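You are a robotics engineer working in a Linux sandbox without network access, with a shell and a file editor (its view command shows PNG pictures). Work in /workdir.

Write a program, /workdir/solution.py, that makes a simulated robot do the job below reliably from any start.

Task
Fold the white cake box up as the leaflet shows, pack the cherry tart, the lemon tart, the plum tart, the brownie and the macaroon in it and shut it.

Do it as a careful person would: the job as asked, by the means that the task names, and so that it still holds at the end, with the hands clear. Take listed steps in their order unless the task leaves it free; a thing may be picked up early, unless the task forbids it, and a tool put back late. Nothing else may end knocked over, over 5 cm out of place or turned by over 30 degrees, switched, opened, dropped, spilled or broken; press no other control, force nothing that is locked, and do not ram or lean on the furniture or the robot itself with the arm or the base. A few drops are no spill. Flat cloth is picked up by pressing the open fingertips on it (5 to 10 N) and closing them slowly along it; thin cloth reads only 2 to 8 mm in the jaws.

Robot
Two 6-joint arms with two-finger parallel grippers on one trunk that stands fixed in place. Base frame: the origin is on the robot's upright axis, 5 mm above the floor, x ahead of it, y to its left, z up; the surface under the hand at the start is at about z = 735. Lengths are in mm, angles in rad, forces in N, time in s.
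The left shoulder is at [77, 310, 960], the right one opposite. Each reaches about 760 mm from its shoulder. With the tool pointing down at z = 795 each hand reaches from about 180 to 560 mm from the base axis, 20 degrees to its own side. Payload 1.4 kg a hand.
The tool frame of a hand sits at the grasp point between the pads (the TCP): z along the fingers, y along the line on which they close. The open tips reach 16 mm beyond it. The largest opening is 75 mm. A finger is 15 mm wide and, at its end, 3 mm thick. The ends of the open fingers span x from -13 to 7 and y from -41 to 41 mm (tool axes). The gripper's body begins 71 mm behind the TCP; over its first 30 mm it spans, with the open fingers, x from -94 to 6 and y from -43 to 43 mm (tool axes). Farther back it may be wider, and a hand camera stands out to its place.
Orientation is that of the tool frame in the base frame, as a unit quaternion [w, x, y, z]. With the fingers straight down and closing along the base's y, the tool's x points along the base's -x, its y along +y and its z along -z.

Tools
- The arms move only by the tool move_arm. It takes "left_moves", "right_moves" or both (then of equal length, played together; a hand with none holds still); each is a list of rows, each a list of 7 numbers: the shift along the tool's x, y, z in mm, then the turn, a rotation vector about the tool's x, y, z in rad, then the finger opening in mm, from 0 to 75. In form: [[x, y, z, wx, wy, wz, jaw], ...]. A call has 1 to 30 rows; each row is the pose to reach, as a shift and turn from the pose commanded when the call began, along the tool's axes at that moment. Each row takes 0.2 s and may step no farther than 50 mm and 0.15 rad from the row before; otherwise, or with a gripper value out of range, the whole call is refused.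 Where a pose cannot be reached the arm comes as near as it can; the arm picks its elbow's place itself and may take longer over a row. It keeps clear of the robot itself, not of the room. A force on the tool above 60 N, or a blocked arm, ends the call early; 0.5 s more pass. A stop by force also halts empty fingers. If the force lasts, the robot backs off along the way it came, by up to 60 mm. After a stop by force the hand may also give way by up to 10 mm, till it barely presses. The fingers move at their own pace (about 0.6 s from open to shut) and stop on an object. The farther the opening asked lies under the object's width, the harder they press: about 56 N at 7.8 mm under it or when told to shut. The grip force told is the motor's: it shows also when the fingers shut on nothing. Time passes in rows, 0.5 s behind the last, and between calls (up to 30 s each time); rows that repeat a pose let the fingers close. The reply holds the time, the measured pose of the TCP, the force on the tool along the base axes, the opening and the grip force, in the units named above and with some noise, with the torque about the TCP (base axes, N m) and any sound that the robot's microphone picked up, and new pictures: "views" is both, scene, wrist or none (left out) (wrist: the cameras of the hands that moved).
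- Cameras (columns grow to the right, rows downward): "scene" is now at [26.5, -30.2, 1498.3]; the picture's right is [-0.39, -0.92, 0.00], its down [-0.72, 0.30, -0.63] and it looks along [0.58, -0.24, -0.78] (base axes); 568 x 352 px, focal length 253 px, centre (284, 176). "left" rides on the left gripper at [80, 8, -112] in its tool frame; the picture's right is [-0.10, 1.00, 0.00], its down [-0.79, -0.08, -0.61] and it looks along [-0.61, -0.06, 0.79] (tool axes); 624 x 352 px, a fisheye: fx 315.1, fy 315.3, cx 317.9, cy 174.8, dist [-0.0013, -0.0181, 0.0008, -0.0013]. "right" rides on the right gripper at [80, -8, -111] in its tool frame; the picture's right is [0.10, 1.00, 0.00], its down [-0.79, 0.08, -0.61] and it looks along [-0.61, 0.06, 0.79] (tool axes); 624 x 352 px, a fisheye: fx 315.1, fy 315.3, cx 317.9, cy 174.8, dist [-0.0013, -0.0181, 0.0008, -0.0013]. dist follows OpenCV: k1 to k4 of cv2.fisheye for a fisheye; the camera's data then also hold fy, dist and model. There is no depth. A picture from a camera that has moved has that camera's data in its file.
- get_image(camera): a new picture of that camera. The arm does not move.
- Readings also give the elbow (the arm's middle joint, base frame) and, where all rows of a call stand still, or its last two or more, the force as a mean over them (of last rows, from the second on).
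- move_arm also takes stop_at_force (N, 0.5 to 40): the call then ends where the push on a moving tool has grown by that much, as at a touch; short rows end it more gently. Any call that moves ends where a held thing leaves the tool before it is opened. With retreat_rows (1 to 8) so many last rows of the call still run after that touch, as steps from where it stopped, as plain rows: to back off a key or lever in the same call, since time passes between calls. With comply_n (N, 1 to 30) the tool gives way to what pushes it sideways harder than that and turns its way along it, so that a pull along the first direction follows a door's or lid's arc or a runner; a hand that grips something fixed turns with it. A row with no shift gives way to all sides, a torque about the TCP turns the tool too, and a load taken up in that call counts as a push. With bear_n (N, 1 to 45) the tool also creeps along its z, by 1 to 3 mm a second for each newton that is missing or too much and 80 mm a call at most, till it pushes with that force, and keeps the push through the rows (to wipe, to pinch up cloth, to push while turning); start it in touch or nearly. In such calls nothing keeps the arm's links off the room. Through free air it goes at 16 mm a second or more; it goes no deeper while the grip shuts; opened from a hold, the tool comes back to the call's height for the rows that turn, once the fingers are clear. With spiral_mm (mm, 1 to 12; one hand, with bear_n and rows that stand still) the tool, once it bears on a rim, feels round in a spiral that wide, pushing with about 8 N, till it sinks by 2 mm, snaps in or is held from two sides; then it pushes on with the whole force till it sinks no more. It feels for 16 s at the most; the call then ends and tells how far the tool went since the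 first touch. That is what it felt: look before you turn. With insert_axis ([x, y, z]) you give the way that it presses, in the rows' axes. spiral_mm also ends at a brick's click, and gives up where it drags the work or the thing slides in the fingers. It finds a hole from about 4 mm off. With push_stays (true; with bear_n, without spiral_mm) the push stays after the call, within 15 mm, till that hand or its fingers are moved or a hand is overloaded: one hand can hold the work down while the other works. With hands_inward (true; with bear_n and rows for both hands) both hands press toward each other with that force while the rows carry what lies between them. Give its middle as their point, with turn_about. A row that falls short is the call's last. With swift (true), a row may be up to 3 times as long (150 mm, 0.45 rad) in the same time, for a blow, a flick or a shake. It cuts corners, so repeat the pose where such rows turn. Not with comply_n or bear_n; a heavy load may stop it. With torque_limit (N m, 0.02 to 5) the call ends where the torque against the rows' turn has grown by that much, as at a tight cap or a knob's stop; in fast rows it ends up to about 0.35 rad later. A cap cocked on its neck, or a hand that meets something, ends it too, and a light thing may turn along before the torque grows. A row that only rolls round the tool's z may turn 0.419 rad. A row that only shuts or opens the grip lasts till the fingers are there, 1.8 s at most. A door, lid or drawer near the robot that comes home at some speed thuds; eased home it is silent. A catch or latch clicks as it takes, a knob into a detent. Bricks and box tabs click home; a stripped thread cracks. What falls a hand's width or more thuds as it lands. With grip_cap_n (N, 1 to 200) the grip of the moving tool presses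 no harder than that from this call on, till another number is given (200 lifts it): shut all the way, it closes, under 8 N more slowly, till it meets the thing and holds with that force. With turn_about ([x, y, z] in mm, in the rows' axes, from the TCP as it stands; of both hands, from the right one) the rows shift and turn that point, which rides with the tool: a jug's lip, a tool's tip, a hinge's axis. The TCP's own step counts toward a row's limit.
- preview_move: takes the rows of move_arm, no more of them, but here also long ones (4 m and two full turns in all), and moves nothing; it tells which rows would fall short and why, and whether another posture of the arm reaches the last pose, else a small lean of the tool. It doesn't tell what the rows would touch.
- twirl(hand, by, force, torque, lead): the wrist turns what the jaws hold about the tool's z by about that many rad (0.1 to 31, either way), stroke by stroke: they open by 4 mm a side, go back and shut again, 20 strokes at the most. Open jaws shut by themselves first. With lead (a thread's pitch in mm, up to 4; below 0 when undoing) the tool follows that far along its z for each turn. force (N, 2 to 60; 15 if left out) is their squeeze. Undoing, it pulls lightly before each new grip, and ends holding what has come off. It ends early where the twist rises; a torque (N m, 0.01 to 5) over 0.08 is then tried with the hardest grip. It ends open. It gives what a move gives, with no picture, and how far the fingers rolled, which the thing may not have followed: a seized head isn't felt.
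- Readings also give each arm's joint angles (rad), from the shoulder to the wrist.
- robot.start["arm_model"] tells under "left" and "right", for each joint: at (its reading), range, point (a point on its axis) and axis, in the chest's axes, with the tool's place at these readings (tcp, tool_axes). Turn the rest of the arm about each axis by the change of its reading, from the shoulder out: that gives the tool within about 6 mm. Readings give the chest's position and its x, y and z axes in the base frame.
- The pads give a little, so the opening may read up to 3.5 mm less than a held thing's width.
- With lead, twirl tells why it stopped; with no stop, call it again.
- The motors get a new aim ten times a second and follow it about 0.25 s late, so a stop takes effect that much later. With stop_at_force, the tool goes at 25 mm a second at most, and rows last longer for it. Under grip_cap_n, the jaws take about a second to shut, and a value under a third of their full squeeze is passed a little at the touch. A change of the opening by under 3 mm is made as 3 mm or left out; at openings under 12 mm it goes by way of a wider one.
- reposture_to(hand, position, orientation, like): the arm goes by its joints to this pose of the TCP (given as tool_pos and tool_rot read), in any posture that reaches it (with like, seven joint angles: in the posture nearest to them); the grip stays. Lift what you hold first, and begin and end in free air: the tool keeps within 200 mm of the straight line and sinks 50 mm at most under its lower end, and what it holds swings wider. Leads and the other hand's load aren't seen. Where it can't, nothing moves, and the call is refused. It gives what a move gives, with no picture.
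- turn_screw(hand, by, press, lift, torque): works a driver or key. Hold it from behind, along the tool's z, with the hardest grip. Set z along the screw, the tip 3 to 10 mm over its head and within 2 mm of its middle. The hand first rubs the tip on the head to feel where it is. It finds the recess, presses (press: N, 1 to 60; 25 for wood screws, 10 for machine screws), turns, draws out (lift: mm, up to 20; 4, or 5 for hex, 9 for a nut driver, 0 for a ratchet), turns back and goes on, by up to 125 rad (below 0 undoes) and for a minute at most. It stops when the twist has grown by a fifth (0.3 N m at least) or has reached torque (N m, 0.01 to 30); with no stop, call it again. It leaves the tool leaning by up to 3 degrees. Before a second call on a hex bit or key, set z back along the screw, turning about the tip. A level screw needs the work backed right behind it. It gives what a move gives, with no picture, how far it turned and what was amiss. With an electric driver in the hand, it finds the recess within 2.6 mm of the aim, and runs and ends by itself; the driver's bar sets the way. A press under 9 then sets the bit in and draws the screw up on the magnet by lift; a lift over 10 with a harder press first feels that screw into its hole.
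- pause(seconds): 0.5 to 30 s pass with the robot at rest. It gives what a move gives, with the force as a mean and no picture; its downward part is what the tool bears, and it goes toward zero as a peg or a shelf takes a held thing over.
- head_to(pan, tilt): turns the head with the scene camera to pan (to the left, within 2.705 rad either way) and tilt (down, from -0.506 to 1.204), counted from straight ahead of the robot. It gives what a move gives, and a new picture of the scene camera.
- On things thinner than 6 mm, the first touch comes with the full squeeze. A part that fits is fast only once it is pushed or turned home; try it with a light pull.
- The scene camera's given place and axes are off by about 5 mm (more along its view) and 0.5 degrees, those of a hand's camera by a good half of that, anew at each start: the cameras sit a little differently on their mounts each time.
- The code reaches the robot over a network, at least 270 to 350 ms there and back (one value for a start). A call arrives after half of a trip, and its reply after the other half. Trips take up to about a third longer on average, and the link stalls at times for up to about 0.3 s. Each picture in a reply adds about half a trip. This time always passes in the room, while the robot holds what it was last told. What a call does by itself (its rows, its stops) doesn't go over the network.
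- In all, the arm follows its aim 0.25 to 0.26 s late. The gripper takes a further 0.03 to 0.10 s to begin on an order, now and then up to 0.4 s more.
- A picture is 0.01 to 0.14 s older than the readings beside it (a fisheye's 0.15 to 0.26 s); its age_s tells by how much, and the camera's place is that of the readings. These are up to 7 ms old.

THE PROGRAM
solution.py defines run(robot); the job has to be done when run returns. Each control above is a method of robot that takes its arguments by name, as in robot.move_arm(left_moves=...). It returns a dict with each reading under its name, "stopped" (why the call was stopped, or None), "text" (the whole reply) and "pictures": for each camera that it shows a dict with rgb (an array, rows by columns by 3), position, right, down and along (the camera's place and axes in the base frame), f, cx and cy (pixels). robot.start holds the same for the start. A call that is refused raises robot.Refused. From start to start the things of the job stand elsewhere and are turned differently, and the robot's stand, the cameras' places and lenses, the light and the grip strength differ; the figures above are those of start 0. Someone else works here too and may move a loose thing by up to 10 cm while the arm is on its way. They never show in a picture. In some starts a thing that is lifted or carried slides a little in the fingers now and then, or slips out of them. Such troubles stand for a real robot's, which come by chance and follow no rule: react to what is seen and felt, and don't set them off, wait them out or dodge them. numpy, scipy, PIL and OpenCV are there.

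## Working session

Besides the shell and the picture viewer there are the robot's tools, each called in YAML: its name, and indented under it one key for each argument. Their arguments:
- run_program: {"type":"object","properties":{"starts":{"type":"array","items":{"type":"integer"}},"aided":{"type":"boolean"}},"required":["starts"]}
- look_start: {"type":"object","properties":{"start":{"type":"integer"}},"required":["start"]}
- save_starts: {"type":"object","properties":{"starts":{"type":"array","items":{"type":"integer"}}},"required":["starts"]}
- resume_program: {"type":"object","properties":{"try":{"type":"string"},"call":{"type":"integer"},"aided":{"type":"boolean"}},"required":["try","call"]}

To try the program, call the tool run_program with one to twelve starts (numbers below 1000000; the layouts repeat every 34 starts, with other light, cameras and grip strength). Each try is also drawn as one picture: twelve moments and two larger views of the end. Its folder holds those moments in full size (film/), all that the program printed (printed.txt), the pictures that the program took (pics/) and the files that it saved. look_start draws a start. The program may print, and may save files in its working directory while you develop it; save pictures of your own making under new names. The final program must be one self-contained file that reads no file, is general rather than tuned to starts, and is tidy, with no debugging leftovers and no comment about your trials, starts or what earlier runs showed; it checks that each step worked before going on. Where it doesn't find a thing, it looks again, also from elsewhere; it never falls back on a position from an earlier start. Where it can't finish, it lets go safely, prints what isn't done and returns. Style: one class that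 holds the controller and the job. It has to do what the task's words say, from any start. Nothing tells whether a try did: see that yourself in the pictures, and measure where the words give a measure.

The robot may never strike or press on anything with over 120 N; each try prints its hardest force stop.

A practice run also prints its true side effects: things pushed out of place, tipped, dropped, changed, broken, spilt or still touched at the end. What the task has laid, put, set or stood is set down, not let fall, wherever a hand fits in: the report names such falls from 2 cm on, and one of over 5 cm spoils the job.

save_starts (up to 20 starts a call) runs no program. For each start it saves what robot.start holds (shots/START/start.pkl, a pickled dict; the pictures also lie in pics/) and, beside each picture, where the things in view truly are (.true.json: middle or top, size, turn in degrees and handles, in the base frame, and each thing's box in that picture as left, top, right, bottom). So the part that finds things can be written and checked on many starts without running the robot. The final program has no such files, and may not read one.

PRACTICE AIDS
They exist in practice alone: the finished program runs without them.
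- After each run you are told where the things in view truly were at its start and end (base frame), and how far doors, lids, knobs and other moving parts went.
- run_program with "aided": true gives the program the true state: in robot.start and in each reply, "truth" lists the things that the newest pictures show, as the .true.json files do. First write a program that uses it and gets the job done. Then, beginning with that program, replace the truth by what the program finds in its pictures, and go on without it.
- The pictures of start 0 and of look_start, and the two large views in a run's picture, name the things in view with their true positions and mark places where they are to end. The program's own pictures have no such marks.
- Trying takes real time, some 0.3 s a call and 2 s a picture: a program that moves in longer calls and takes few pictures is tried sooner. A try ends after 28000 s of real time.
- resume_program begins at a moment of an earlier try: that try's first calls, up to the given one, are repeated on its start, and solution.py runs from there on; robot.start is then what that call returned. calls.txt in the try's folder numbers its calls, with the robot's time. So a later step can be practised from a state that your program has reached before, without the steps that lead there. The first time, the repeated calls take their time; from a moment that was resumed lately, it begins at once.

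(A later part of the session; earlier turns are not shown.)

```bash
cd /workdir && for n in 21 26 28 34 67 75 22 24; do echo "== $n"; grep -E 'PACK|grip [0-9]|FAIL|!!' runs/134_start$n/notes.txt | awk '/PACK/{p=1} p' | sed 's/  */ /g' | cut -c1-110 | grep -v heard; done
```

```text
== 21
217 PACK THE CHERRY TART (left (599 185 751 -15 35 0 10) (482 -133 730 -45 35 0 10)) room 22 cpu 0
228 grip 6 44.1 43.0 1.9
231 PACK THE LEMON TART (left (520 160 739 -15 25 0 10) (476 -63 730 -75 25 0 10)) room 25 cpu 0
244 grip 7 44.1 42.8 1.6
247 PACK THE PLUM TART (left (448 126 739 -30 25 0 10) (385 -143 730 -30 25 0 10)) room 21 cpu 0
258 grip 6 44.1 42.8 1.7
261 PACK THE BROWNIE (left (526 246 739 32 25 0 11) (378 -73 730 -90 25 0 11)) room 30 cpu 0
274 !! stopped in row 5 (left hand): the held thing left the tool; the commanded p close_on
275 !! stopped in row 6 (left hand): the held thing left the tool; the commanded p close_on
278 grip 11 34.1 32.8 1.9
281 PACK THE MACAROON (left (447 208 739 -15 25 0 6) (431 -103 730 0 25 0 6)) room 28 cpu 0
294 grip 8 40.9 39.6 2.1
== 26
235 PACK THE CHERRY TART (left (498 254 750 0 35 0 10) (492 -140 737 -45 35 0 10)) room 29 cpu 0
249 grip 9 42.5 41.9 2.1
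252 PACK THE LEMON TART (left (576 205 746 -15 35 0 10) (497 -75 737 -75 35 0 10)) room 29 cpu 0
261 grip 3 45.7 44.1 1.6
264 PACK THE PLUM TART (left (644 163 746 -15 35 0 10) (395 -139 737 -15 35 0 10)) room 24 cpu 0
277 !! stopped in row 5 (left hand): the held thing left the tool; the commanded p close_on
278 !! stopped in row 5 (left hand): the held thing left the tool; the commanded p close_on
278 grip 9 42.5 40.0 3.7
281 PACK THE BROWNIE (left (500 162 746 -29 25 0 11) (399 -69 737 0 25 0 11)) room 33 cpu 0
293 grip 7 37.3 36.2 5.4
296 FAIL the brownie is not where it was ['pack:1899', 'find_near:2187', 'find_near:1758']
300 PACK THE BROWNIE (left (505 163 738 67 35 0 11) (399 -68 737 -105 35 0 11)) room 39 cpu 0
313 !! stopped in row 5 (left hand): the held thing left the tool; the commanded p close_on
313 grip 6 37.3 34.9 1.7
317 PACK THE MACAROON (left (580 119 746 -15 25 0 6) (447 -106 737 -15 25 0 6)) room 21 cpu 0
330 grip 8 40.9 39.6 2.1
== 28
205 PACK THE CHERRY TART (left (322 300 762 -30 25 0 10) (466 -110 749 -30 25 0 10)) room 26 cpu 0
218 !! stopped in row 6 (left hand): the held thing left the tool; the commanded p close_on
219 !! stopped in row 6 (left hand): the held thing left the tool; the commanded p close_on
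219 grip 9 41.7 39.4 1.8
222 FAIL the cherry tart is not where it was ['pack:1899', 'find_near:2187', 'find_near:1758']
227 PACK THE CHERRY TART (left (311 301 761 -45 35 0 10) (470 -105 749 -30 35 0 10)) room 23 cpu 0
240 !! stopped in row 5 (right hand): the held thing left the tool; the commanded close_on
241 grip 8 43.3 40.3 1.8
244 PACK THE LEMON TART (left (389 277 758 0 25 0 10) (471 -104 749 -30 25 0 10)) room 28 cpu 0
257 !! stopped in row 5 (left hand): the held thing left the tool; the commanded p close_on
257 grip 8 43.3 40.9 1.6
260 FAIL the lemon tart is not where it was ['pack:1899', 'find_near:2187', 'find_near:1758']
265 PACK THE LEMON TART (left (384 281 762 -15 35 0 10) (475 -104 749 -30 35 0 10)) room 43 cpu 0
277 !! stopped in row 6 (left hand): the held thing left the tool; the commanded p close_on
279 !! stopped in row 6 (left hand): the held thing left the tool; the commanded p close_on
280 !! stopped in row 6 (left hand): the held thing left the tool; the commanded p close_on
282 !! stopped in row 6 (left hand): the held thing left the tool; the commanded p close_on
284 !! stopped in row 6 (left hand): the held thing left the tool; the commanded p close_on
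285 !! stopped in row 6 (left hand): the held thing left the tool; the commanded p close_on
286 !! stopped in row 6 (left hand): the held thing left the tool; the commanded p close_on
287 !! stopped in row 6 (left hand): the held thing left the tool; the commanded p close_on
287 grip 17 36.1 33.2 4.0
288 !! stopped in row 2 (left hand): the held thing left the tool; the commanded p pack
288 FAIL a move ended early (stopped in row 2 (left hand): the held thing left the tool; the commanded pose is
295 PACK THE LEMON TART (left (383 266 760 15 35 0 10) (476 -103 749 -60 35 0 10)) room 23 cpu 2
311 grip 11 40.9 40.0 5.8
314 FAIL the lemon tart is not where it was ['pack:1899', 'find_near:2187', 'find_near:1758']
319 PACK THE LEMON TART (left (382 267 758 30 35 0 10) (475 -103 749 -75 35 0 10)) room 28 cpu 2
332 !! stopped in row 6 (left hand): the held thing left the tool; the commanded p close_on
333 !! stopped in row 6 (left hand): the held thing left the tool; the commanded p close_on
333 grip 9 42.5 35.6 4.3
336 PACK THE PLUM TART (left (465 252 758 0 25 0 10) (378 -112 749 -15 25 0 10)) room 29 cpu 0
349 grip 8 42.5 43.1 1.6
352 PACK THE BROWNIE (left (321 214 758 -98 25 0 11) (372 -43 749 -30 25 0 11)) room 21 cpu 0
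363 grip 6 38.9 37.5 1.9
366 PACK THE MACAROON (left (412 194 758 -15 25 0 6) (424 -73 749 0 25 0 6)) room 27 cpu 0
379 grip 8 40.9 39.7 2.2
== 34
211 PACK THE CHERRY TART (left (718 166 748 0 59 11 10) (506 -140 733 -90 48 11 10)) room 11 cpu 1
237 FAIL the jaws did not close on the cherry tart ['pack:1887', 'take:1866', 'close_on:2175', 'close_on:1851'
241 PACK THE CHERRY TART (left (720 178 739 -15 44 0 10) (507 -142 733 -45 44 0 10)) room 4 cpu 1
246 FAIL the cherry tart is not where it was ['pack:1887', 'take:1871', 'find_near:2187', 'find_near:1758']
250 FAIL there is no place at which the arms reach the box ['make_room:2166', 'make_room:1666', 'drag:2170', '
257 PACK THE CHERRY TART (left (725 180 739 15 52 0 10) (509 -135 733 -30 48 0 10)) room 11 cpu 24
273 !! stopped in row 6 (left hand): the held thing left the tool; the commanded p close_on
274 !! stopped in row 5 (left hand): the held thing left the tool; the commanded p close_on
274 grip 10 41.7 38.9 2.5
277 FAIL the cherry tart is not where it was ['pack:1899', 'find_near:2187', 'find_near:1758']
== 67
227 PACK THE CHERRY TART (left (702 101 755 -45 52 0 10) (481 -134 738 -30 48 0 10)) room 11 cpu 1
240 !! stopped in row 4 (left hand): the held thing left the tool; the commanded p close_on
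241 !! stopped in row 6 (left hand): the held thing left the tool; the commanded p close_on
241 grip 8 42.5 40.1 2.6
244 FAIL the cherry tart is not where it was ['pack:1899', 'find_near:2187', 'find_near:1758']
249 PACK THE CHERRY TART (left (703 110 740 -45 52 0 10) (481 -135 738 -30 48 0 10)) room 4 cpu 1
263 !! stopped in row 6 (left hand): the held thing left the tool; the commanded p close_on
263 grip 8 43.3 35.3 11.9
266 FAIL the cherry tart is not where it was ['pack:1899', 'find_near:2187', 'find_near:1758']
271 FAIL there is no place at which the arms reach the box ['make_room:2166', 'make_room:1666', 'drag:2170', '
274 PACK THE CHERRY TART (left (698 97 741 -45 52 0 10) (481 -134 738 -30 48 0 10)) room 1 cpu 265
289 !! stopped in row 5 (left hand): the held thing left the tool; the commanded p close_on
290 !! stopped in row 6 (left hand): the held thing left the tool; the commanded p close_on
290 grip 10 40.9 38.2 3.0
293 FAIL the cherry tart is not where it was ['pack:1899', 'find_near:2187', 'find_near:1758']
== 75
251 PACK THE CHERRY TART (left (687 119 754 -15 44 0 10) (482 -158 737 -30 44 0 10)) room 22 cpu 0
264 !! stopped in row 6 (left hand): the held thing left the tool; the commanded p close_on
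265 !! stopped in row 5 (left hand): the held thing left the tool; the commanded p close_on
266 !! stopped in row 6 (left hand): the held thing left the tool; the commanded p close_on
266 grip 9 42.5 39.8 1.6
269 FAIL the cherry tart is not where it was ['pack:1899', 'find_near:2187', 'find_near:1758']
274 PACK THE CHERRY TART (left (694 125 740 -30 44 0 10) (483 -159 737 -30 44 0 10)) room 21 cpu 1
288 !! stopped in row 4 (left hand): the held thing left the tool; the commanded p close_on
289 !! stopped in row 6 (left hand): the held thing left the tool; the commanded p close_on
289 grip 9 42.5 40.2 1.9
292 FAIL the cherry tart is not where it was ['pack:1899', 'find_near:2187', 'find_near:1758']
297 FAIL there is no place at which the arms reach the box ['make_room:2166', 'make_room:1666', 'drag:2170', '
300 PACK THE CHERRY TART (left (631 49 743 0 35 0 10) (483 -159 737 -45 35 0 10)) room 3 cpu 842
314 !! stopped in row 5 (right hand): the held thing left the tool; the commanded close_on
315 !! stopped in row 6 (right hand): the held thing left the tool; the commanded close_on
316 !! stopped in row 6 (right hand): the held thing left the tool; the commanded close_on
317 !! stopped in row 6 (right hand): the held thing left the tool; the commanded close_on
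318 !! stopped in row 6 (right hand): the held thing left the tool; the commanded close_on
319 !! stopped in row 5 (right hand): the held thing left the tool; the commanded close_on
320 !! stopped in row 5 (right hand): the held thing left the tool; the commanded close_on
321 !! stopped in row 6 (right hand): the held thing left the tool; the commanded close_on
322 !! stopped in row 6 (right hand): the held thing left the tool; the commanded close_on
322 grip 16 36.9 37.0 1.8
325 FAIL the cherry tart is not where it was ['pack:1899', 'find_near:2187', 'find_near:1758']
== 22
252 PACK THE CHERRY TART (left (436 282 749 0 25 0 10) (467 -105 737 -30 25 0 10)) room 26 cpu 0
262 !! stopped in row 5 (left hand): the held thing left the tool; the commanded p close_on
263 !! stopped in row 6 (left hand): the held thing left the tool; the commanded p close_on
264 !! stopped in row 6 (left hand): the held thing left the tool; the commanded p close_on
265 !! stopped in row 5 (left hand): the held thing left the tool; the commanded p close_on
265 grip 8 41.7 39.3 1.6
268 FAIL the cherry tart is not where it was ['pack:1899', 'find_near:2187', 'find_near:1758']
273 PACK THE CHERRY TART (left (420 286 743 15 35 0 10) (467 -105 737 -30 35 0 10)) room 27 cpu 0
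283 !! stopped in row 6 (left hand): the held thing left the tool; the commanded p close_on
284 !! stopped in row 6 (left hand): the held thing left the tool; the commanded p close_on
284 grip 6 43.3 40.7 1.9
287 PACK THE LEMON TART (left (349 309 746 0 25 0 10) (462 -37 737 -75 25 0 10)) room 24 cpu 0
302 !! stopped in row 6 (left hand): the held thing left the tool; the commanded p close_on
303 !! stopped in row 6 (left hand): the held thing left the tool; the commanded p close_on
303 grip 10 41.7 37.2 5.3
306 PACK THE PLUM TART (left (273 330 746 75 25 0 10) (371 -115 737 -15 25 0 10)) room 23 cpu 0
318 !! stopped in row 6 (left hand): the held thing left the tool; the commanded p close_on
319 !! stopped in row 5 (left hand): the held thing left the tool; the commanded p close_on
319 grip 8 42.5 39.9 1.6
322 PACK THE BROWNIE (left (412 360 746 -13 25 0 11) (364 -47 737 -90 25 0 11)) room 28 cpu 0
333 grip 6 38.9 39.3 2.0
336 PACK THE MACAROON (left (328 398 746 15 25 0 6) (415 -76 737 0 25 0 6)) room 27 cpu 0
348 grip 7 41.3 40.3 2.6
368 FAIL the flap did not go in behind the front wall ['shut:2023', 'bring_down:2004', 'tuck:1981']
== 24
224 PACK THE CHERRY TART (left (332 178 765 -30 25 0 10) (465 -111 748 -30 25 0 10)) room 28 cpu 0
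233 grip 4 44.9 43.4 1.8
236 PACK THE LEMON TART (left (330 259 757 -30 25 0 10) (461 -45 748 -75 25 0 10)) room 26 cpu 0
249 !! stopped in row 6 (left hand): the held thing left the tool; the commanded p close_on
249 grip 7 44.1 41.4 2.5
252 FAIL the lemon tart is not where it was ['pack:1899', 'find_near:2187', 'find_near:1758']
256 PACK THE LEMON TART (left (327 260 758 -60 35 0 10) (461 -44 748 15 35 0 10)) room 24 cpu 0
269 !! stopped in row 6 (left hand): the held thing left the tool; the commanded p close_on
270 !! stopped in row 6 (left hand): the held thing left the tool; the commanded p close_on
270 grip 9 41.7 39.5 3.4
273 PACK THE PLUM TART (left (329 337 757 30 25 0 10) (368 -121 748 -30 25 0 10)) room 22 cpu 0
285 grip 7 44.1 43.1 2.3
288 PACK THE BROWNIE (left (409 214 757 18 25 0 11) (363 -53 748 -30 25 0 11)) room 23 cpu 0
300 grip 7 38.1 37.0 1.9
303 PACK THE MACAROON (left (405 306 757 0 35 0 6) (414 -83 748 0 35 0 6)) room 26 cpu 0
317 grip 9 40.5 38.9 2.4
```

```bash
cd /workdir && diff <(sed -n '/---- packing/,/---- shut/p' runs/131_start3/solution.py) <(sed -n '/---- packing/,/---- shut/p' runs/134_start17/solution.py); cat dev/p5_plan.py
```

```text
4c4
<     def gripping(grasp, height=0., jaw=0.):
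---
>     def gripping(grasp, height, jaw):
9c9
<     def carrying(self, start, end):
---
>     def carrying(self, start, end, jaw):
11c11
<         return [self.gripping(Grasp(*grasp)._replace(z=self.x[2] + CARRY)) for grasp in np.linspace(start, end, 7)]
---
>         return [self.gripping(Grasp(*grasp)._replace(z=self.x[2] + CARRY), 0, jaw) for grasp in np.linspace(start, end, 7)]
60c60
<                 return own if own < 0 else min(own, 3.5 * self.room(hand, self.carrying(start, end), points))
---
>                 return own if own < 0 else min(own, 3.5 * self.room(hand, self.carrying(start, end, width), points))
73c73,76
<         """Brings the open jaws exactly to a waypoint round a pastry, and shuts them gently while the arm stands still."""
---
>         """Brings the open jaws exactly to a waypoint round a pastry, and shuts them step by step till they just hold it.
> 
>         The jaws make no small moves, so each step goes by way of a wider opening.
>         """
83,86c86,91
<         self.call('move_arm', grip_cap_n=2.5, **{hand + '_moves': [[0.] * 7] * 9})
<         self.goal[hand] = self.goal[hand]._replace(jaw=0.)
<         if not -11 < self.reading[hand + '_gripper_width'] - PASTRIES[kind].width < 8:
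<             raise Trouble(f'the jaws did not close on the {kind}')
---
>         for jaw in PASTRIES[kind].width - np.arange(-.5, 14, PASTRIES[kind].step):
>             self.goal[hand] = self.goal[hand]._replace(jaw=jaw)
>             rows = [[0.] * 6 + [float(jaw + wider)] for wider in (4.5, 4.5, 0, 0, 0, 0)]
>             if self.call('move_arm', grip_cap_n=2.5, **{hand + '_moves': rows})[hand + '_grasp_force'] > 1.5:
>                 return
>         raise Trouble(f'the jaws did not close on the {kind}')
110,111c115,116
<         at = partial(self.gripping, grasp)
<         self.move(**{hand: [self.carrying(grasp, grasp)[0], at(10), at(-2)._replace(speed=25)]}, speed=80, hold=1)
---
>         at, jaw = partial(self.gripping, grasp), self.goal[hand].jaw
>         self.move(**{hand: [self.carrying(grasp, grasp, jaw)[0], at(10, jaw), at(-2, jaw)._replace(speed=25)]}, speed=80, hold=1)
123,126c128,129
<             berth = apply(inverse(self.box()), end[:3])
<             reply = self.move(**{hand: self.carrying(start, end)}, speed=110, hold=2, views='both')
<             if self.reading[hand + '_gripper_width'] < 18:
<                 raise Trouble(f'the {kind} slipped out of the jaws')
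---
>             berth, across = apply(inverse(self.box()), end[:3]), self.carrying(start, end, self.goal[hand].jaw)
>             reply = self.move(**{hand: across}, speed=110, hold=2, views='both', slips=0)
132c135
<                 self.move(**{hand: self.carrying(end, start)}, speed=110)
---
>                 self.move(**{hand: across[::-1]}, speed=110)

    # ------------------------------------------------------------------ moving the box to where the arms reach

    @staticmethod
    def laid(places, points):
        """Points of the box frame, seen from above, for each place (x, y, yaw) of the box."""
        spots = (places[:, 0] + 1j * places[:, 1])[:, None] + np.exp(1j * places[:, 2:]) * (points[:, 0] + 1j * points[:, 1])
        return np.dstack([spots.real, spots.imag])

    def footing(self, places):
        """For places of the box: how far it keeps from other things, and how far its floor and all of it are on the table."""
        points = apply(inverse(self.box()), self.box_points())[:, :2]
        hull = points[ConvexHull(points).vertices]
        outline = cells(self.laid(places, finer([*hull, hull[0]], 6)))
        floor = cells(self.laid(places, np.array(PANELS['floor'][3])))
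        return sample(self.free, outline).min(1), sample(self.table, floor).min(1), sample(self.table, outline).min(1)

    def juts_out(self):
        """Whether the box has slid too far over the table's edge."""
        return self.footing(self.x[None, PLACE])[1][0] < -45

    def slide_path(self, target):
        """Places along the shortest clear way for the box to the target; None if there is none."""
        middle = apply(inverse(self.box()), self.box_points()).mean(0, keepdims=True)
        ends = np.array([self.x[PLACE], target])
        ends[:, :2] = self.laid(ends, middle)[:, 0]
        turn, paths = wrapped(target[2] - self.x[5]), []
        for by in [turn] + [turn - 2 * np.pi * np.sign(turn)] * int(abs(turn) > 2):
            ends[1, 2] = ends[0, 2] + by
            for dx, dy, share in product(range(-120, 121, 30), range(-120, 121, 30), (.5, .1, .9)):
                via = np.array([*ends[:, :2].mean(0) + [dx, dy], ends[0, 2] + by * share])
                paths.append(finer([ends[0], via, ends[1]], 6 + int(4 * abs(turn))))
        paths = np.array(sorted(paths, key=lambda path: np.linalg.norm(np.diff(path, axis=0) * [1, 1, 150], axis=1).sum()))
        places = paths.reshape(-1, 3)
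        places[:, :2] = self.laid(places, -middle)[:, 0]
        free, floor, _ = (part.reshape(len(paths), -1) for part in self.footing(places))
        clear = (free.min(1) > min(free[0, 0] - 1, 12)) & (floor.min(1) > min(floor[0, 0] - 1, -60))
        return places.reshape(paths.shape)[clear.argmax()] if clear.any() else None

    def pinching(self, grip, place, height=18, jaw=0):
        """The jaws round a wall of the box, if that lay at the place."""
        name, stance, tilt = grip
        x = self.x.copy()
        x[PLACE] = place
        return self.fingertip(self.box(x) @ inverse(self.box()) @ self.crease(name), stance,
                              polar(height, 90 - tilt) + [-3.4 if name == 'front' else 1, 0], tilt, jaw)

    def slide_grip(self, path):
        """The wall, stance and tilt by which the box gets farthest along a path, and that part of the path."""
        points, best = self.obstacles(box=False), (1, None)
        own = self.box_points()
        at_first = np.vstack([points, own[own[:, 2] > self.x[2] + 75], self.contents()])
        walls = [name for name in ('sideR', 'sideL', 'front') if self.angle(name) > 70]
        tilts = (0,) if 'front' in walls else (0, 20)
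        for tilt, stance, name in product(tilts, self.stances(('right', 'left'), (0, 35, -35), (0, 15, 28)), walls):
            at = partial(self.pinching, (name, stance, tilt))
            if self.room(stance.hand, [at(path[0], z, 44) for z in (18, 70)], at_first) > 3:
                count = 0
                while count < len(path) and self.room(stance.hand, [at(path[count], z) for z in (18, 70)], points) > 3:
                    count += 1
                best = max(best, (count, (name, stance, tilt)), key=lambda item: item[0])
                if count == len(path):
                    break
        return best[1], path[:best[0]]

    def slide(self, target):
        """Takes the box by a standing wall and slides it to a place, with new grips as they are needed."""
        for _ in range(6):
            if np.linalg.norm(target[:2] - self.x[:2]) < 8 and abs(wrapped(target[2] - self.x[5])) < .05:
                return
            path = self.slide_path(target)
            grip, path = (None, None) if path is None else self.slide_grip(path)
            if grip is None:
                break
            hand, at = grip[1].hand, partial(self.pinching, grip)
            self.calibrate(hand)
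            self.park(OTHER[hand])
            self.hover(hand, lambda: at(self.x[PLACE], 70, 44))
            if np.linalg.norm(path[0, :2] - self.x[:2]) > 10:
                continue
            here, there = self.x[PLACE], path[-1]
            self.move(**{hand: [at(here, 70, 44), at(here, 18, 44), at(here)]}, speed=80, hold=9, grip=25)
            if self.reading[hand + '_gripper_width'] > 14:
                raise Trouble('the jaws did not close on the wall')
            self.move(**{hand: [at(place) for place in path[1:]]}, speed=70, hold=2)
            self.x[PLACE] = there
            self.see(self.move(**{hand: [at(there, 18, 44)] * 3 + [at(there, 70, 44)]}, speed=80, hold=2, grip=200, views='both'))
        raise Trouble('the box cannot be slid to where the arms reach it')

    def draw(self, spots, shift, points):
        """Presses the tip of a shut hand on one of the spots that spots() gives, draws it along and takes pictures."""
        def ways(option):
            index, hand, lean = option
            spot = spots()[index] + .1 * lean * UP
            R, force = self.downward(hand, spot, lean=lean), -12 * UP

            def at(offset, push=0 * UP):
                return Way(pose(R, spot + offset - R @ TIP), 0., np.r_[push, np.cross(R @ TIP, push)])

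            return [at(60 * UP), at(5 * UP), at(-UP)._replace(speed=30), at(0, force), at(0, force + 4 * unit(shift)),
                    at(shift, force + 4 * unit(shift)), at(shift, force), at(shift + 3 * UP), at(shift + 70 * UP)]

        room, option = self.roomiest(product(range(len(spots())), ('right', 'left'), (20, 35, 45)),
                                     lambda each: self.room(each[1], ways(each), points))
        if room < 0:
            raise Trouble('a fingertip has no room to draw a thing nearer')
        hand = option[1]
        self.calibrate(hand)
        self.park(OTHER[hand])
        self.hover(hand, lambda: ways(option)[0])
        return self.move(**{hand: ways(option)}, speed=60, hold=2, views='both')

    def draw_board(self):
        """Draws the board a little nearer if a pastry on it lies at the very end of both arms' reach."""
        far = any(min(np.linalg.norm((place[:3] - SHOULDER[hand])[:2]) for hand in HANDS) > FAR for place in self.loose.values())
        if far and sample(depth(self.board), cells(self.box_points() - NUDGE)[None]).max() < -8:
            spots = np.insert(GRID[depth(self.board) > 18][::2], 2, self.x[2] + BOARD, 1)
            spots = spots[np.argsort(np.abs(spots[:, 1] - spots[:, 1].mean()) + spots[:, 0] / 2)[:60]]
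            pastries = [self.pastry_points(*item) for item in self.loose.items()]
            self.draw(lambda: spots, NUDGE, np.vstack([self.scenery['standing'], *pastries]))
            self.park(*HANDS)
            self.take_stock(self.views(self.call('get_image', camera='scene')['pictures'])[0])

    def drag(self, step):
        """Draws the box under a fingertip to a place near by where the step has room."""
        shifts = np.array([shift for shift in product(range(-120, 121, 15), range(-120, 121, 15), [0]) if any(shift)])
        shifts = shifts[np.argsort(np.linalg.norm(shifts, axis=1) + np.linalg.norm(self.x[PLACE] + shifts - WORKPLACE, axis=1) / 2)]
        places = self.x[PLACE] + shifts
        free, floor, _ = self.footing(np.vstack([places + 10 * unit(shifts), self.x[PLACE]]))
        best, shift = 0, None
        for i in np.flatnonzero((free > min(free[-1] - 1, 12))[:-1] & (floor[:-1] > 15)):
            merit = self.prospects(places[i], [step])
            if merit > best + .03:
                best, shift = merit, shifts[i] + 10 * unit(shifts[i])
            if best > 1.3:
                break
        if shift is None:
            raise Trouble('there is no place at which the arms reach the box')
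        reply = self.draw(lambda: apply(self.box(), [[0, 60, CARD]]), shift, self.obstacles())
        self.x[PLACE] += shift
        self.loosen(20, 8)
        self.see(reply)

    def prospects(self, place, steps):
        """For how many of the steps in a row there is room with the box at a place; the fraction tells how much."""
        saved, least, count = self.x, AMPLE, 0
        self.x = saved.copy()
        self.x[PLACE] = place
        for step in steps:
            room = step.plan()[0]
            if room < ENOUGH + 5:
                break
            least, count = min(least, room), count + 1
        self.x = saved
        return count and count + least / AMPLE / 2

    def best_place(self, steps, margin=8):
        """A free place for the box at which the most steps can be done; None if the first can be done nowhere.

        The floor keeps a margin to the table's edge, or juts out a little if it has to.
        """
        shifts = np.array(list(product(range(-75, 136, 15), range(-225, 126, 25), np.radians(range(-40, 41, 8)))))
        places = WORKPLACE + shifts
        free, floor, whole = self.footing(places)
        cost = ((shifts / [30, 60, .22]) ** 2).sum(1) + np.clip(20 - whole, 0, 60) / 12
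        places = places[[i for i in np.argsort(cost) if free[i] > 18 and floor[i] > margin]]
        best, few = (0, None), [*places[:24], *places[24:300:8], *places[300::25]]
        for count, place in enumerate([*few, *places[24:]]):
            if best[0] > len(steps) or best[0] and count >= len(few):
                break
            merit = self.prospects(place, steps)
            if merit > best[0] and self.slide_path(place) is not None:
                best = (merit, place)
        return best[1] if best[0] or margin < 0 else self.best_place(steps, -30)

    def make_room(self, steps):
        """Moves the box if the first of the steps lacks room. Returns how the hands stand for that step."""
        room, choice = steps[0].plan()
        if room < ENOUGH or self.juts_out():
            if self.slide_grip([self.x[PLACE]] * 2)[0] is None or self.failures == 2:
                self.drag(steps[0])
            elif (place := self.best_place(steps)) is not None:
                self.slide(place)
            room, choice = steps[0].plan()
        if room < 0:
            raise Trouble('the arms do not reach')
        return choice
```

```bash
cd /workdir && grep -E 'left the tool.* (pack|set_down|close_on)' runs/1[23][0-3]_start*/notes.txt runs/12[4-9]_start*/notes.txt | cut -c1-160 | head -20; python3 dev/mac.py '131*' | awk '{print $3,$4}' >/dev/null; python3 dev/mac.py '131*' | sed -E 's/tip-goal \[[^]]*\]//; s/\[4[0-9.]*, 4.*//' | sort -k3,3 | cut -c1-130
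```

```text
runs/120_start27/notes.txt:251 !! stopped in row 2 (left hand): the held thing left the tool; the commanded p pack
runs/120_start29/notes.txt:253 !! stopped in row 2 (left hand): the held thing left the tool; the commanded p pack
runs/124_start16/notes.txt:262 !! stopped in row 16 (left hand): the held thing left the tool; the commanded  pack
runs/128_start19/notes.txt:246 !! stopped in row 7 (left hand): the held thing left the tool; the commanded p pack
131_start10 263 brownie  tip-est [ 0.8 -1.5 13.3] level 9.1 w 29.4 g 4.3 next 29.4 3.8 False 
131_start11 266 brownie  tip-est [ 2.3  0.4 16.5] level 2.0 w 36.5 g 6.7 next 36.5 6.9 False 
131_start12 248 brownie  tip-est [-2.4  2.2 12.7] level 5.1 w 34.1 g 3.4 next 34.1 3.4 False 
131_start13 259 brownie  tip-est [-1.1 -1.  13.4] level 6.2 w 34.3 g 1.4 next 34.3 1.2 False 
131_start15 252 brownie  tip-est [-0.   0.1 11.9] level 6.3 w 33.1 g 2.7 next 33.1 3.6 False 
131_start19 258 brownie  tip-est [ 0.4 -0.2 12.7] level 6.1 w 36.0 g 4.9 next 36.0 4.7 False 
131_start3 291 brownie  tip-est [-0.2  1.8 11.7] level 6.3 w 33.7 g 2.8 next 33.7 2.1 False 
131_start33 252 brownie  tip-est [-1.1  1.6 14.8] level 5.9 w 36.6 g 2.2 next 36.6 1.7 False 
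131_start36 247 brownie  tip-est [ 0.7  0.8 12.7] level 6.3 w 33.9 g 3.4 next 33.9 3.4 False 
131_start41 272 brownie  tip-est [-0.7  0.2 11.8] level 5.7 w 37.9 g 4.9 next 37.9 4.9 False 
131_start8 302 brownie  tip-est [-1.1  0.7 13.4] level 6.3 w 33.3 g 2.3 next 33.3 2.6 False 
131_start10 232 cherry tart  tip-est [0.6 1.3 9.8] level 10.5 w 41.4 g 3.3 next 41.4 3.2 False 
131_start11 231 cherry tart  tip-est [ 1.  -0.7 12.9] level 7.4 w 36.8 g 5.7 next 36.8 6.2 False 
131_start12 204 cherry tart  tip-est [ 1.3 -1.6 12.6] level 9.1 w 41.9 g 3.3 next 41.9 3.2 False 
131_start13 227 cherry tart  tip-est [ 1.5 -0.5 13. ] level 10.7 w 39.1 g 4.0 next 38.8 3.4 False 
131_start15 216 cherry tart  tip-est [-1.7 -0.6  9.5] level 7.7 w 39.9 g 2.7 next 39.9 2.5 False 
131_start19 226 cherry tart  tip-est [ 0.1 -0.2 12.7] level 7.2 w 35.5 g 3.0 next 35.5 3.2 False 
131_start3 245 cherry tart  tip-est [ 0.1 -1.6 13.1] level 7.9 w 41.5 g 2.9 next 41.5 2.8 False 
131_start33 217 cherry tart  tip-est [-10.2   8.7  13.1] level 5.5 w 43.5 g 3.3 next 43.5 3.3 False 
131_start34 252 cherry tart  tip-est [ 0.1  1.1 13.9] level 7.2 w 38.6 g 1.9 next 38.6 2.1 False 
131_start36 212 cherry tart  tip-est [-1.  -0.5 11.7] level 9.1 w 38.9 g 3.5 next 38.9 3.0 False 
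131_start41 226 cherry tart  tip-est [-0.3 -0.7 14.4] level 6.3 w 37.6 g 2.8 next 37.6 3.0 False 
131_start8 269 cherry tart  tip-est [-0.5 -0.1 11.1] level 8.4 w 37.2 g 2.7 next 37.2 3.1 False 
131_start10 243 lemon tart  tip-est [-0.9  0.5 12.8] level 10.7 w 43.5 g 1.6 next 43.5 1.5 False 
131_start11 243 lemon tart  tip-est [ 0.5  0.4 13.3] level 15.6 w 39.7 g 2.5 next 39.7 2.8 False 
131_start12 225 lemon tart  tip-est [-0.  -0.2 12.1] level 13.2 w 41.9 g 3.4 next 41.9 3.8 False 
131_start13 238 lemon tart  tip-est [ 0.4  1.  11. ] level 10.7 w 41.5 g 1.7 next 41.5 2.3 False 
131_start15 228 lemon tart  tip-est [ 0.6  0.7 11.9] level 9.1 w 39.5 g 2.2 next 39.5 2.2 False 
131_start19 237 lemon tart  tip-est [ 0.7 -0.4 11.5] level 10.6 w 35.5 g 3.0 next 35.5 3.7 False 
131_start3 266 lemon tart  tip-est [-0.1 -1.4 10.5] level 24.4 w 41.5 g 2.4 next 41.5 3.2 False 
131_start33 228 lemon tart  tip-est [ 0.  -0.6 12.7] level 10.9 w 44.9 g 1.2 next 44.9 2.4 False 
131_start34 266 lemon tart  tip-est [-0.2  0.2 14.5] level 8.6 w 36.5 g 4.2 next 36.5 4.0 False 
131_start36 223 lemon tart  tip-est [-1.4  0.2 11.4] level 12.0 w 41.2 g 1.8 next 41.2 2.3 False 
131_start41 240 lemon tart  tip-est [ 3.2  0.4 18.3] level 9.3 w 36.7 g 3.7 next 36.7 4.0 False 
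131_start8 280 lemon tart  tip-est [-0.8 -0.2 11.7] level 10.5 w 35.4 g 3.4 next 35.4 4.3 False 
131_start10 274 macaroon  tip-est [0.6 0.4 8.7] level 13.3 w 39.7 g 4.3 next 38.9 6.9 False 
131_start11 277 macaroon  tip-est [1.2 0.2 8.9] level 13.1 w 31.6 g 15.2 next 32.2 5.4 False 
131_start12 260 macaroon  tip-est [-2.   1.   7.8] level 13.5 w 38.4 g 2.2 next 38.4 2.8 False 
131_start13 269 macaroon  tip-est [-0.2 -0.4  7.8] level 10.7 w 39.8 g 5.1 next 39.8 5.2 False 
131_start15 264 macaroon  tip-est [-0.8  0.4  7.4] level 13.3 w 38.8 g 2.8 next 38.8 3.0 False 
131_start19 270 macaroon  tip-est [ 1.4 -0.7  8.7] level 13.3 w 39.4 g 1.8 next 39.4 1.6 False 
131_start3 303 macaroon  tip-est [-2.6  3.6  5.4] level 13.1 w 39.4 g 6.6 next 39.4 6.0 False 
131_start33 262 macaroon  tip-est [ 0.1 -1.   9.9] level 12.0 w 40.8 g 1.8 next 40.8 2.1 False 
131_start36 259 macaroon  tip-est [-1.  -0.1  6.6] level 13.3 w 38.6 g 3.4 next 38.6 3.3 False 
131_start41 285 macaroon  tip-est [-0.7 -0.6  8.3] level 12.9 w 39.4 g 2.5 next 39.4 2.6 False 
131_start8 313 macaroon  tip-est [ 1.2 -0.6  8.3] level 13.3 w 39.9 g 4.3 next 39.9 4.1 False 
131_start10 253 plum tart  tip-est [-1.   1.2 12.6] level 10.5 w 43.5 g 1.8 next 43.5 1.4 False 
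131_start11 253 plum tart  tip-est [-0.7  0.7 13.1] level 7.8 w 38.9 g 4.1 next 38.9 3.7 False 
131_start12 236 plum tart  tip-est [ 0.8 -0.2 11.6] level 9.1 w 43.1 g 1.9 next 43.1 2.2 False 
131_start13 249 plum tart  tip-est [ 1.   0.5 12.4] level 10.7 w 39.8 g 2.7 next 39.8 3.0 False 
131_start15 240 plum tart  tip-est [-0.9  2.4  9.3] level 10.5 w 41.0 g 2.1 next 41.0 1.9 False 
131_start19 247 plum tart  tip-est [ 0.6 -0.9 13.2] level 9.1 w 37.3 g 2.1 next 37.3 1.8 False 
131_start3 278 plum tart  tip-est [-2.1  0.5 10.2] level 7.2 w 38.8 g 5.7 next 38.8 5.2 False 
131_start33 240 plum tart  tip-est [ 0.9  0.5 11. ] level 9.0 w 42.2 g 6.4 next 42.2 6.7 False 
131_start36 235 plum tart  tip-est [-0.3  1.8  9.9] level 9.1 w 41.2 g 2.1 next 41.2 1.5 False 
131_start41 254 plum tart  tip-est [ 0.1 -0.3 15. ] level 11.3 w 38.5 g 1.8 next 38.5 1.9 False 
131_start8 292 plum tart  tip-est [-1.3 -1.5 11.5] level 9.1 w 38.7 g 1.3 next 38.7 2.1 False 
```

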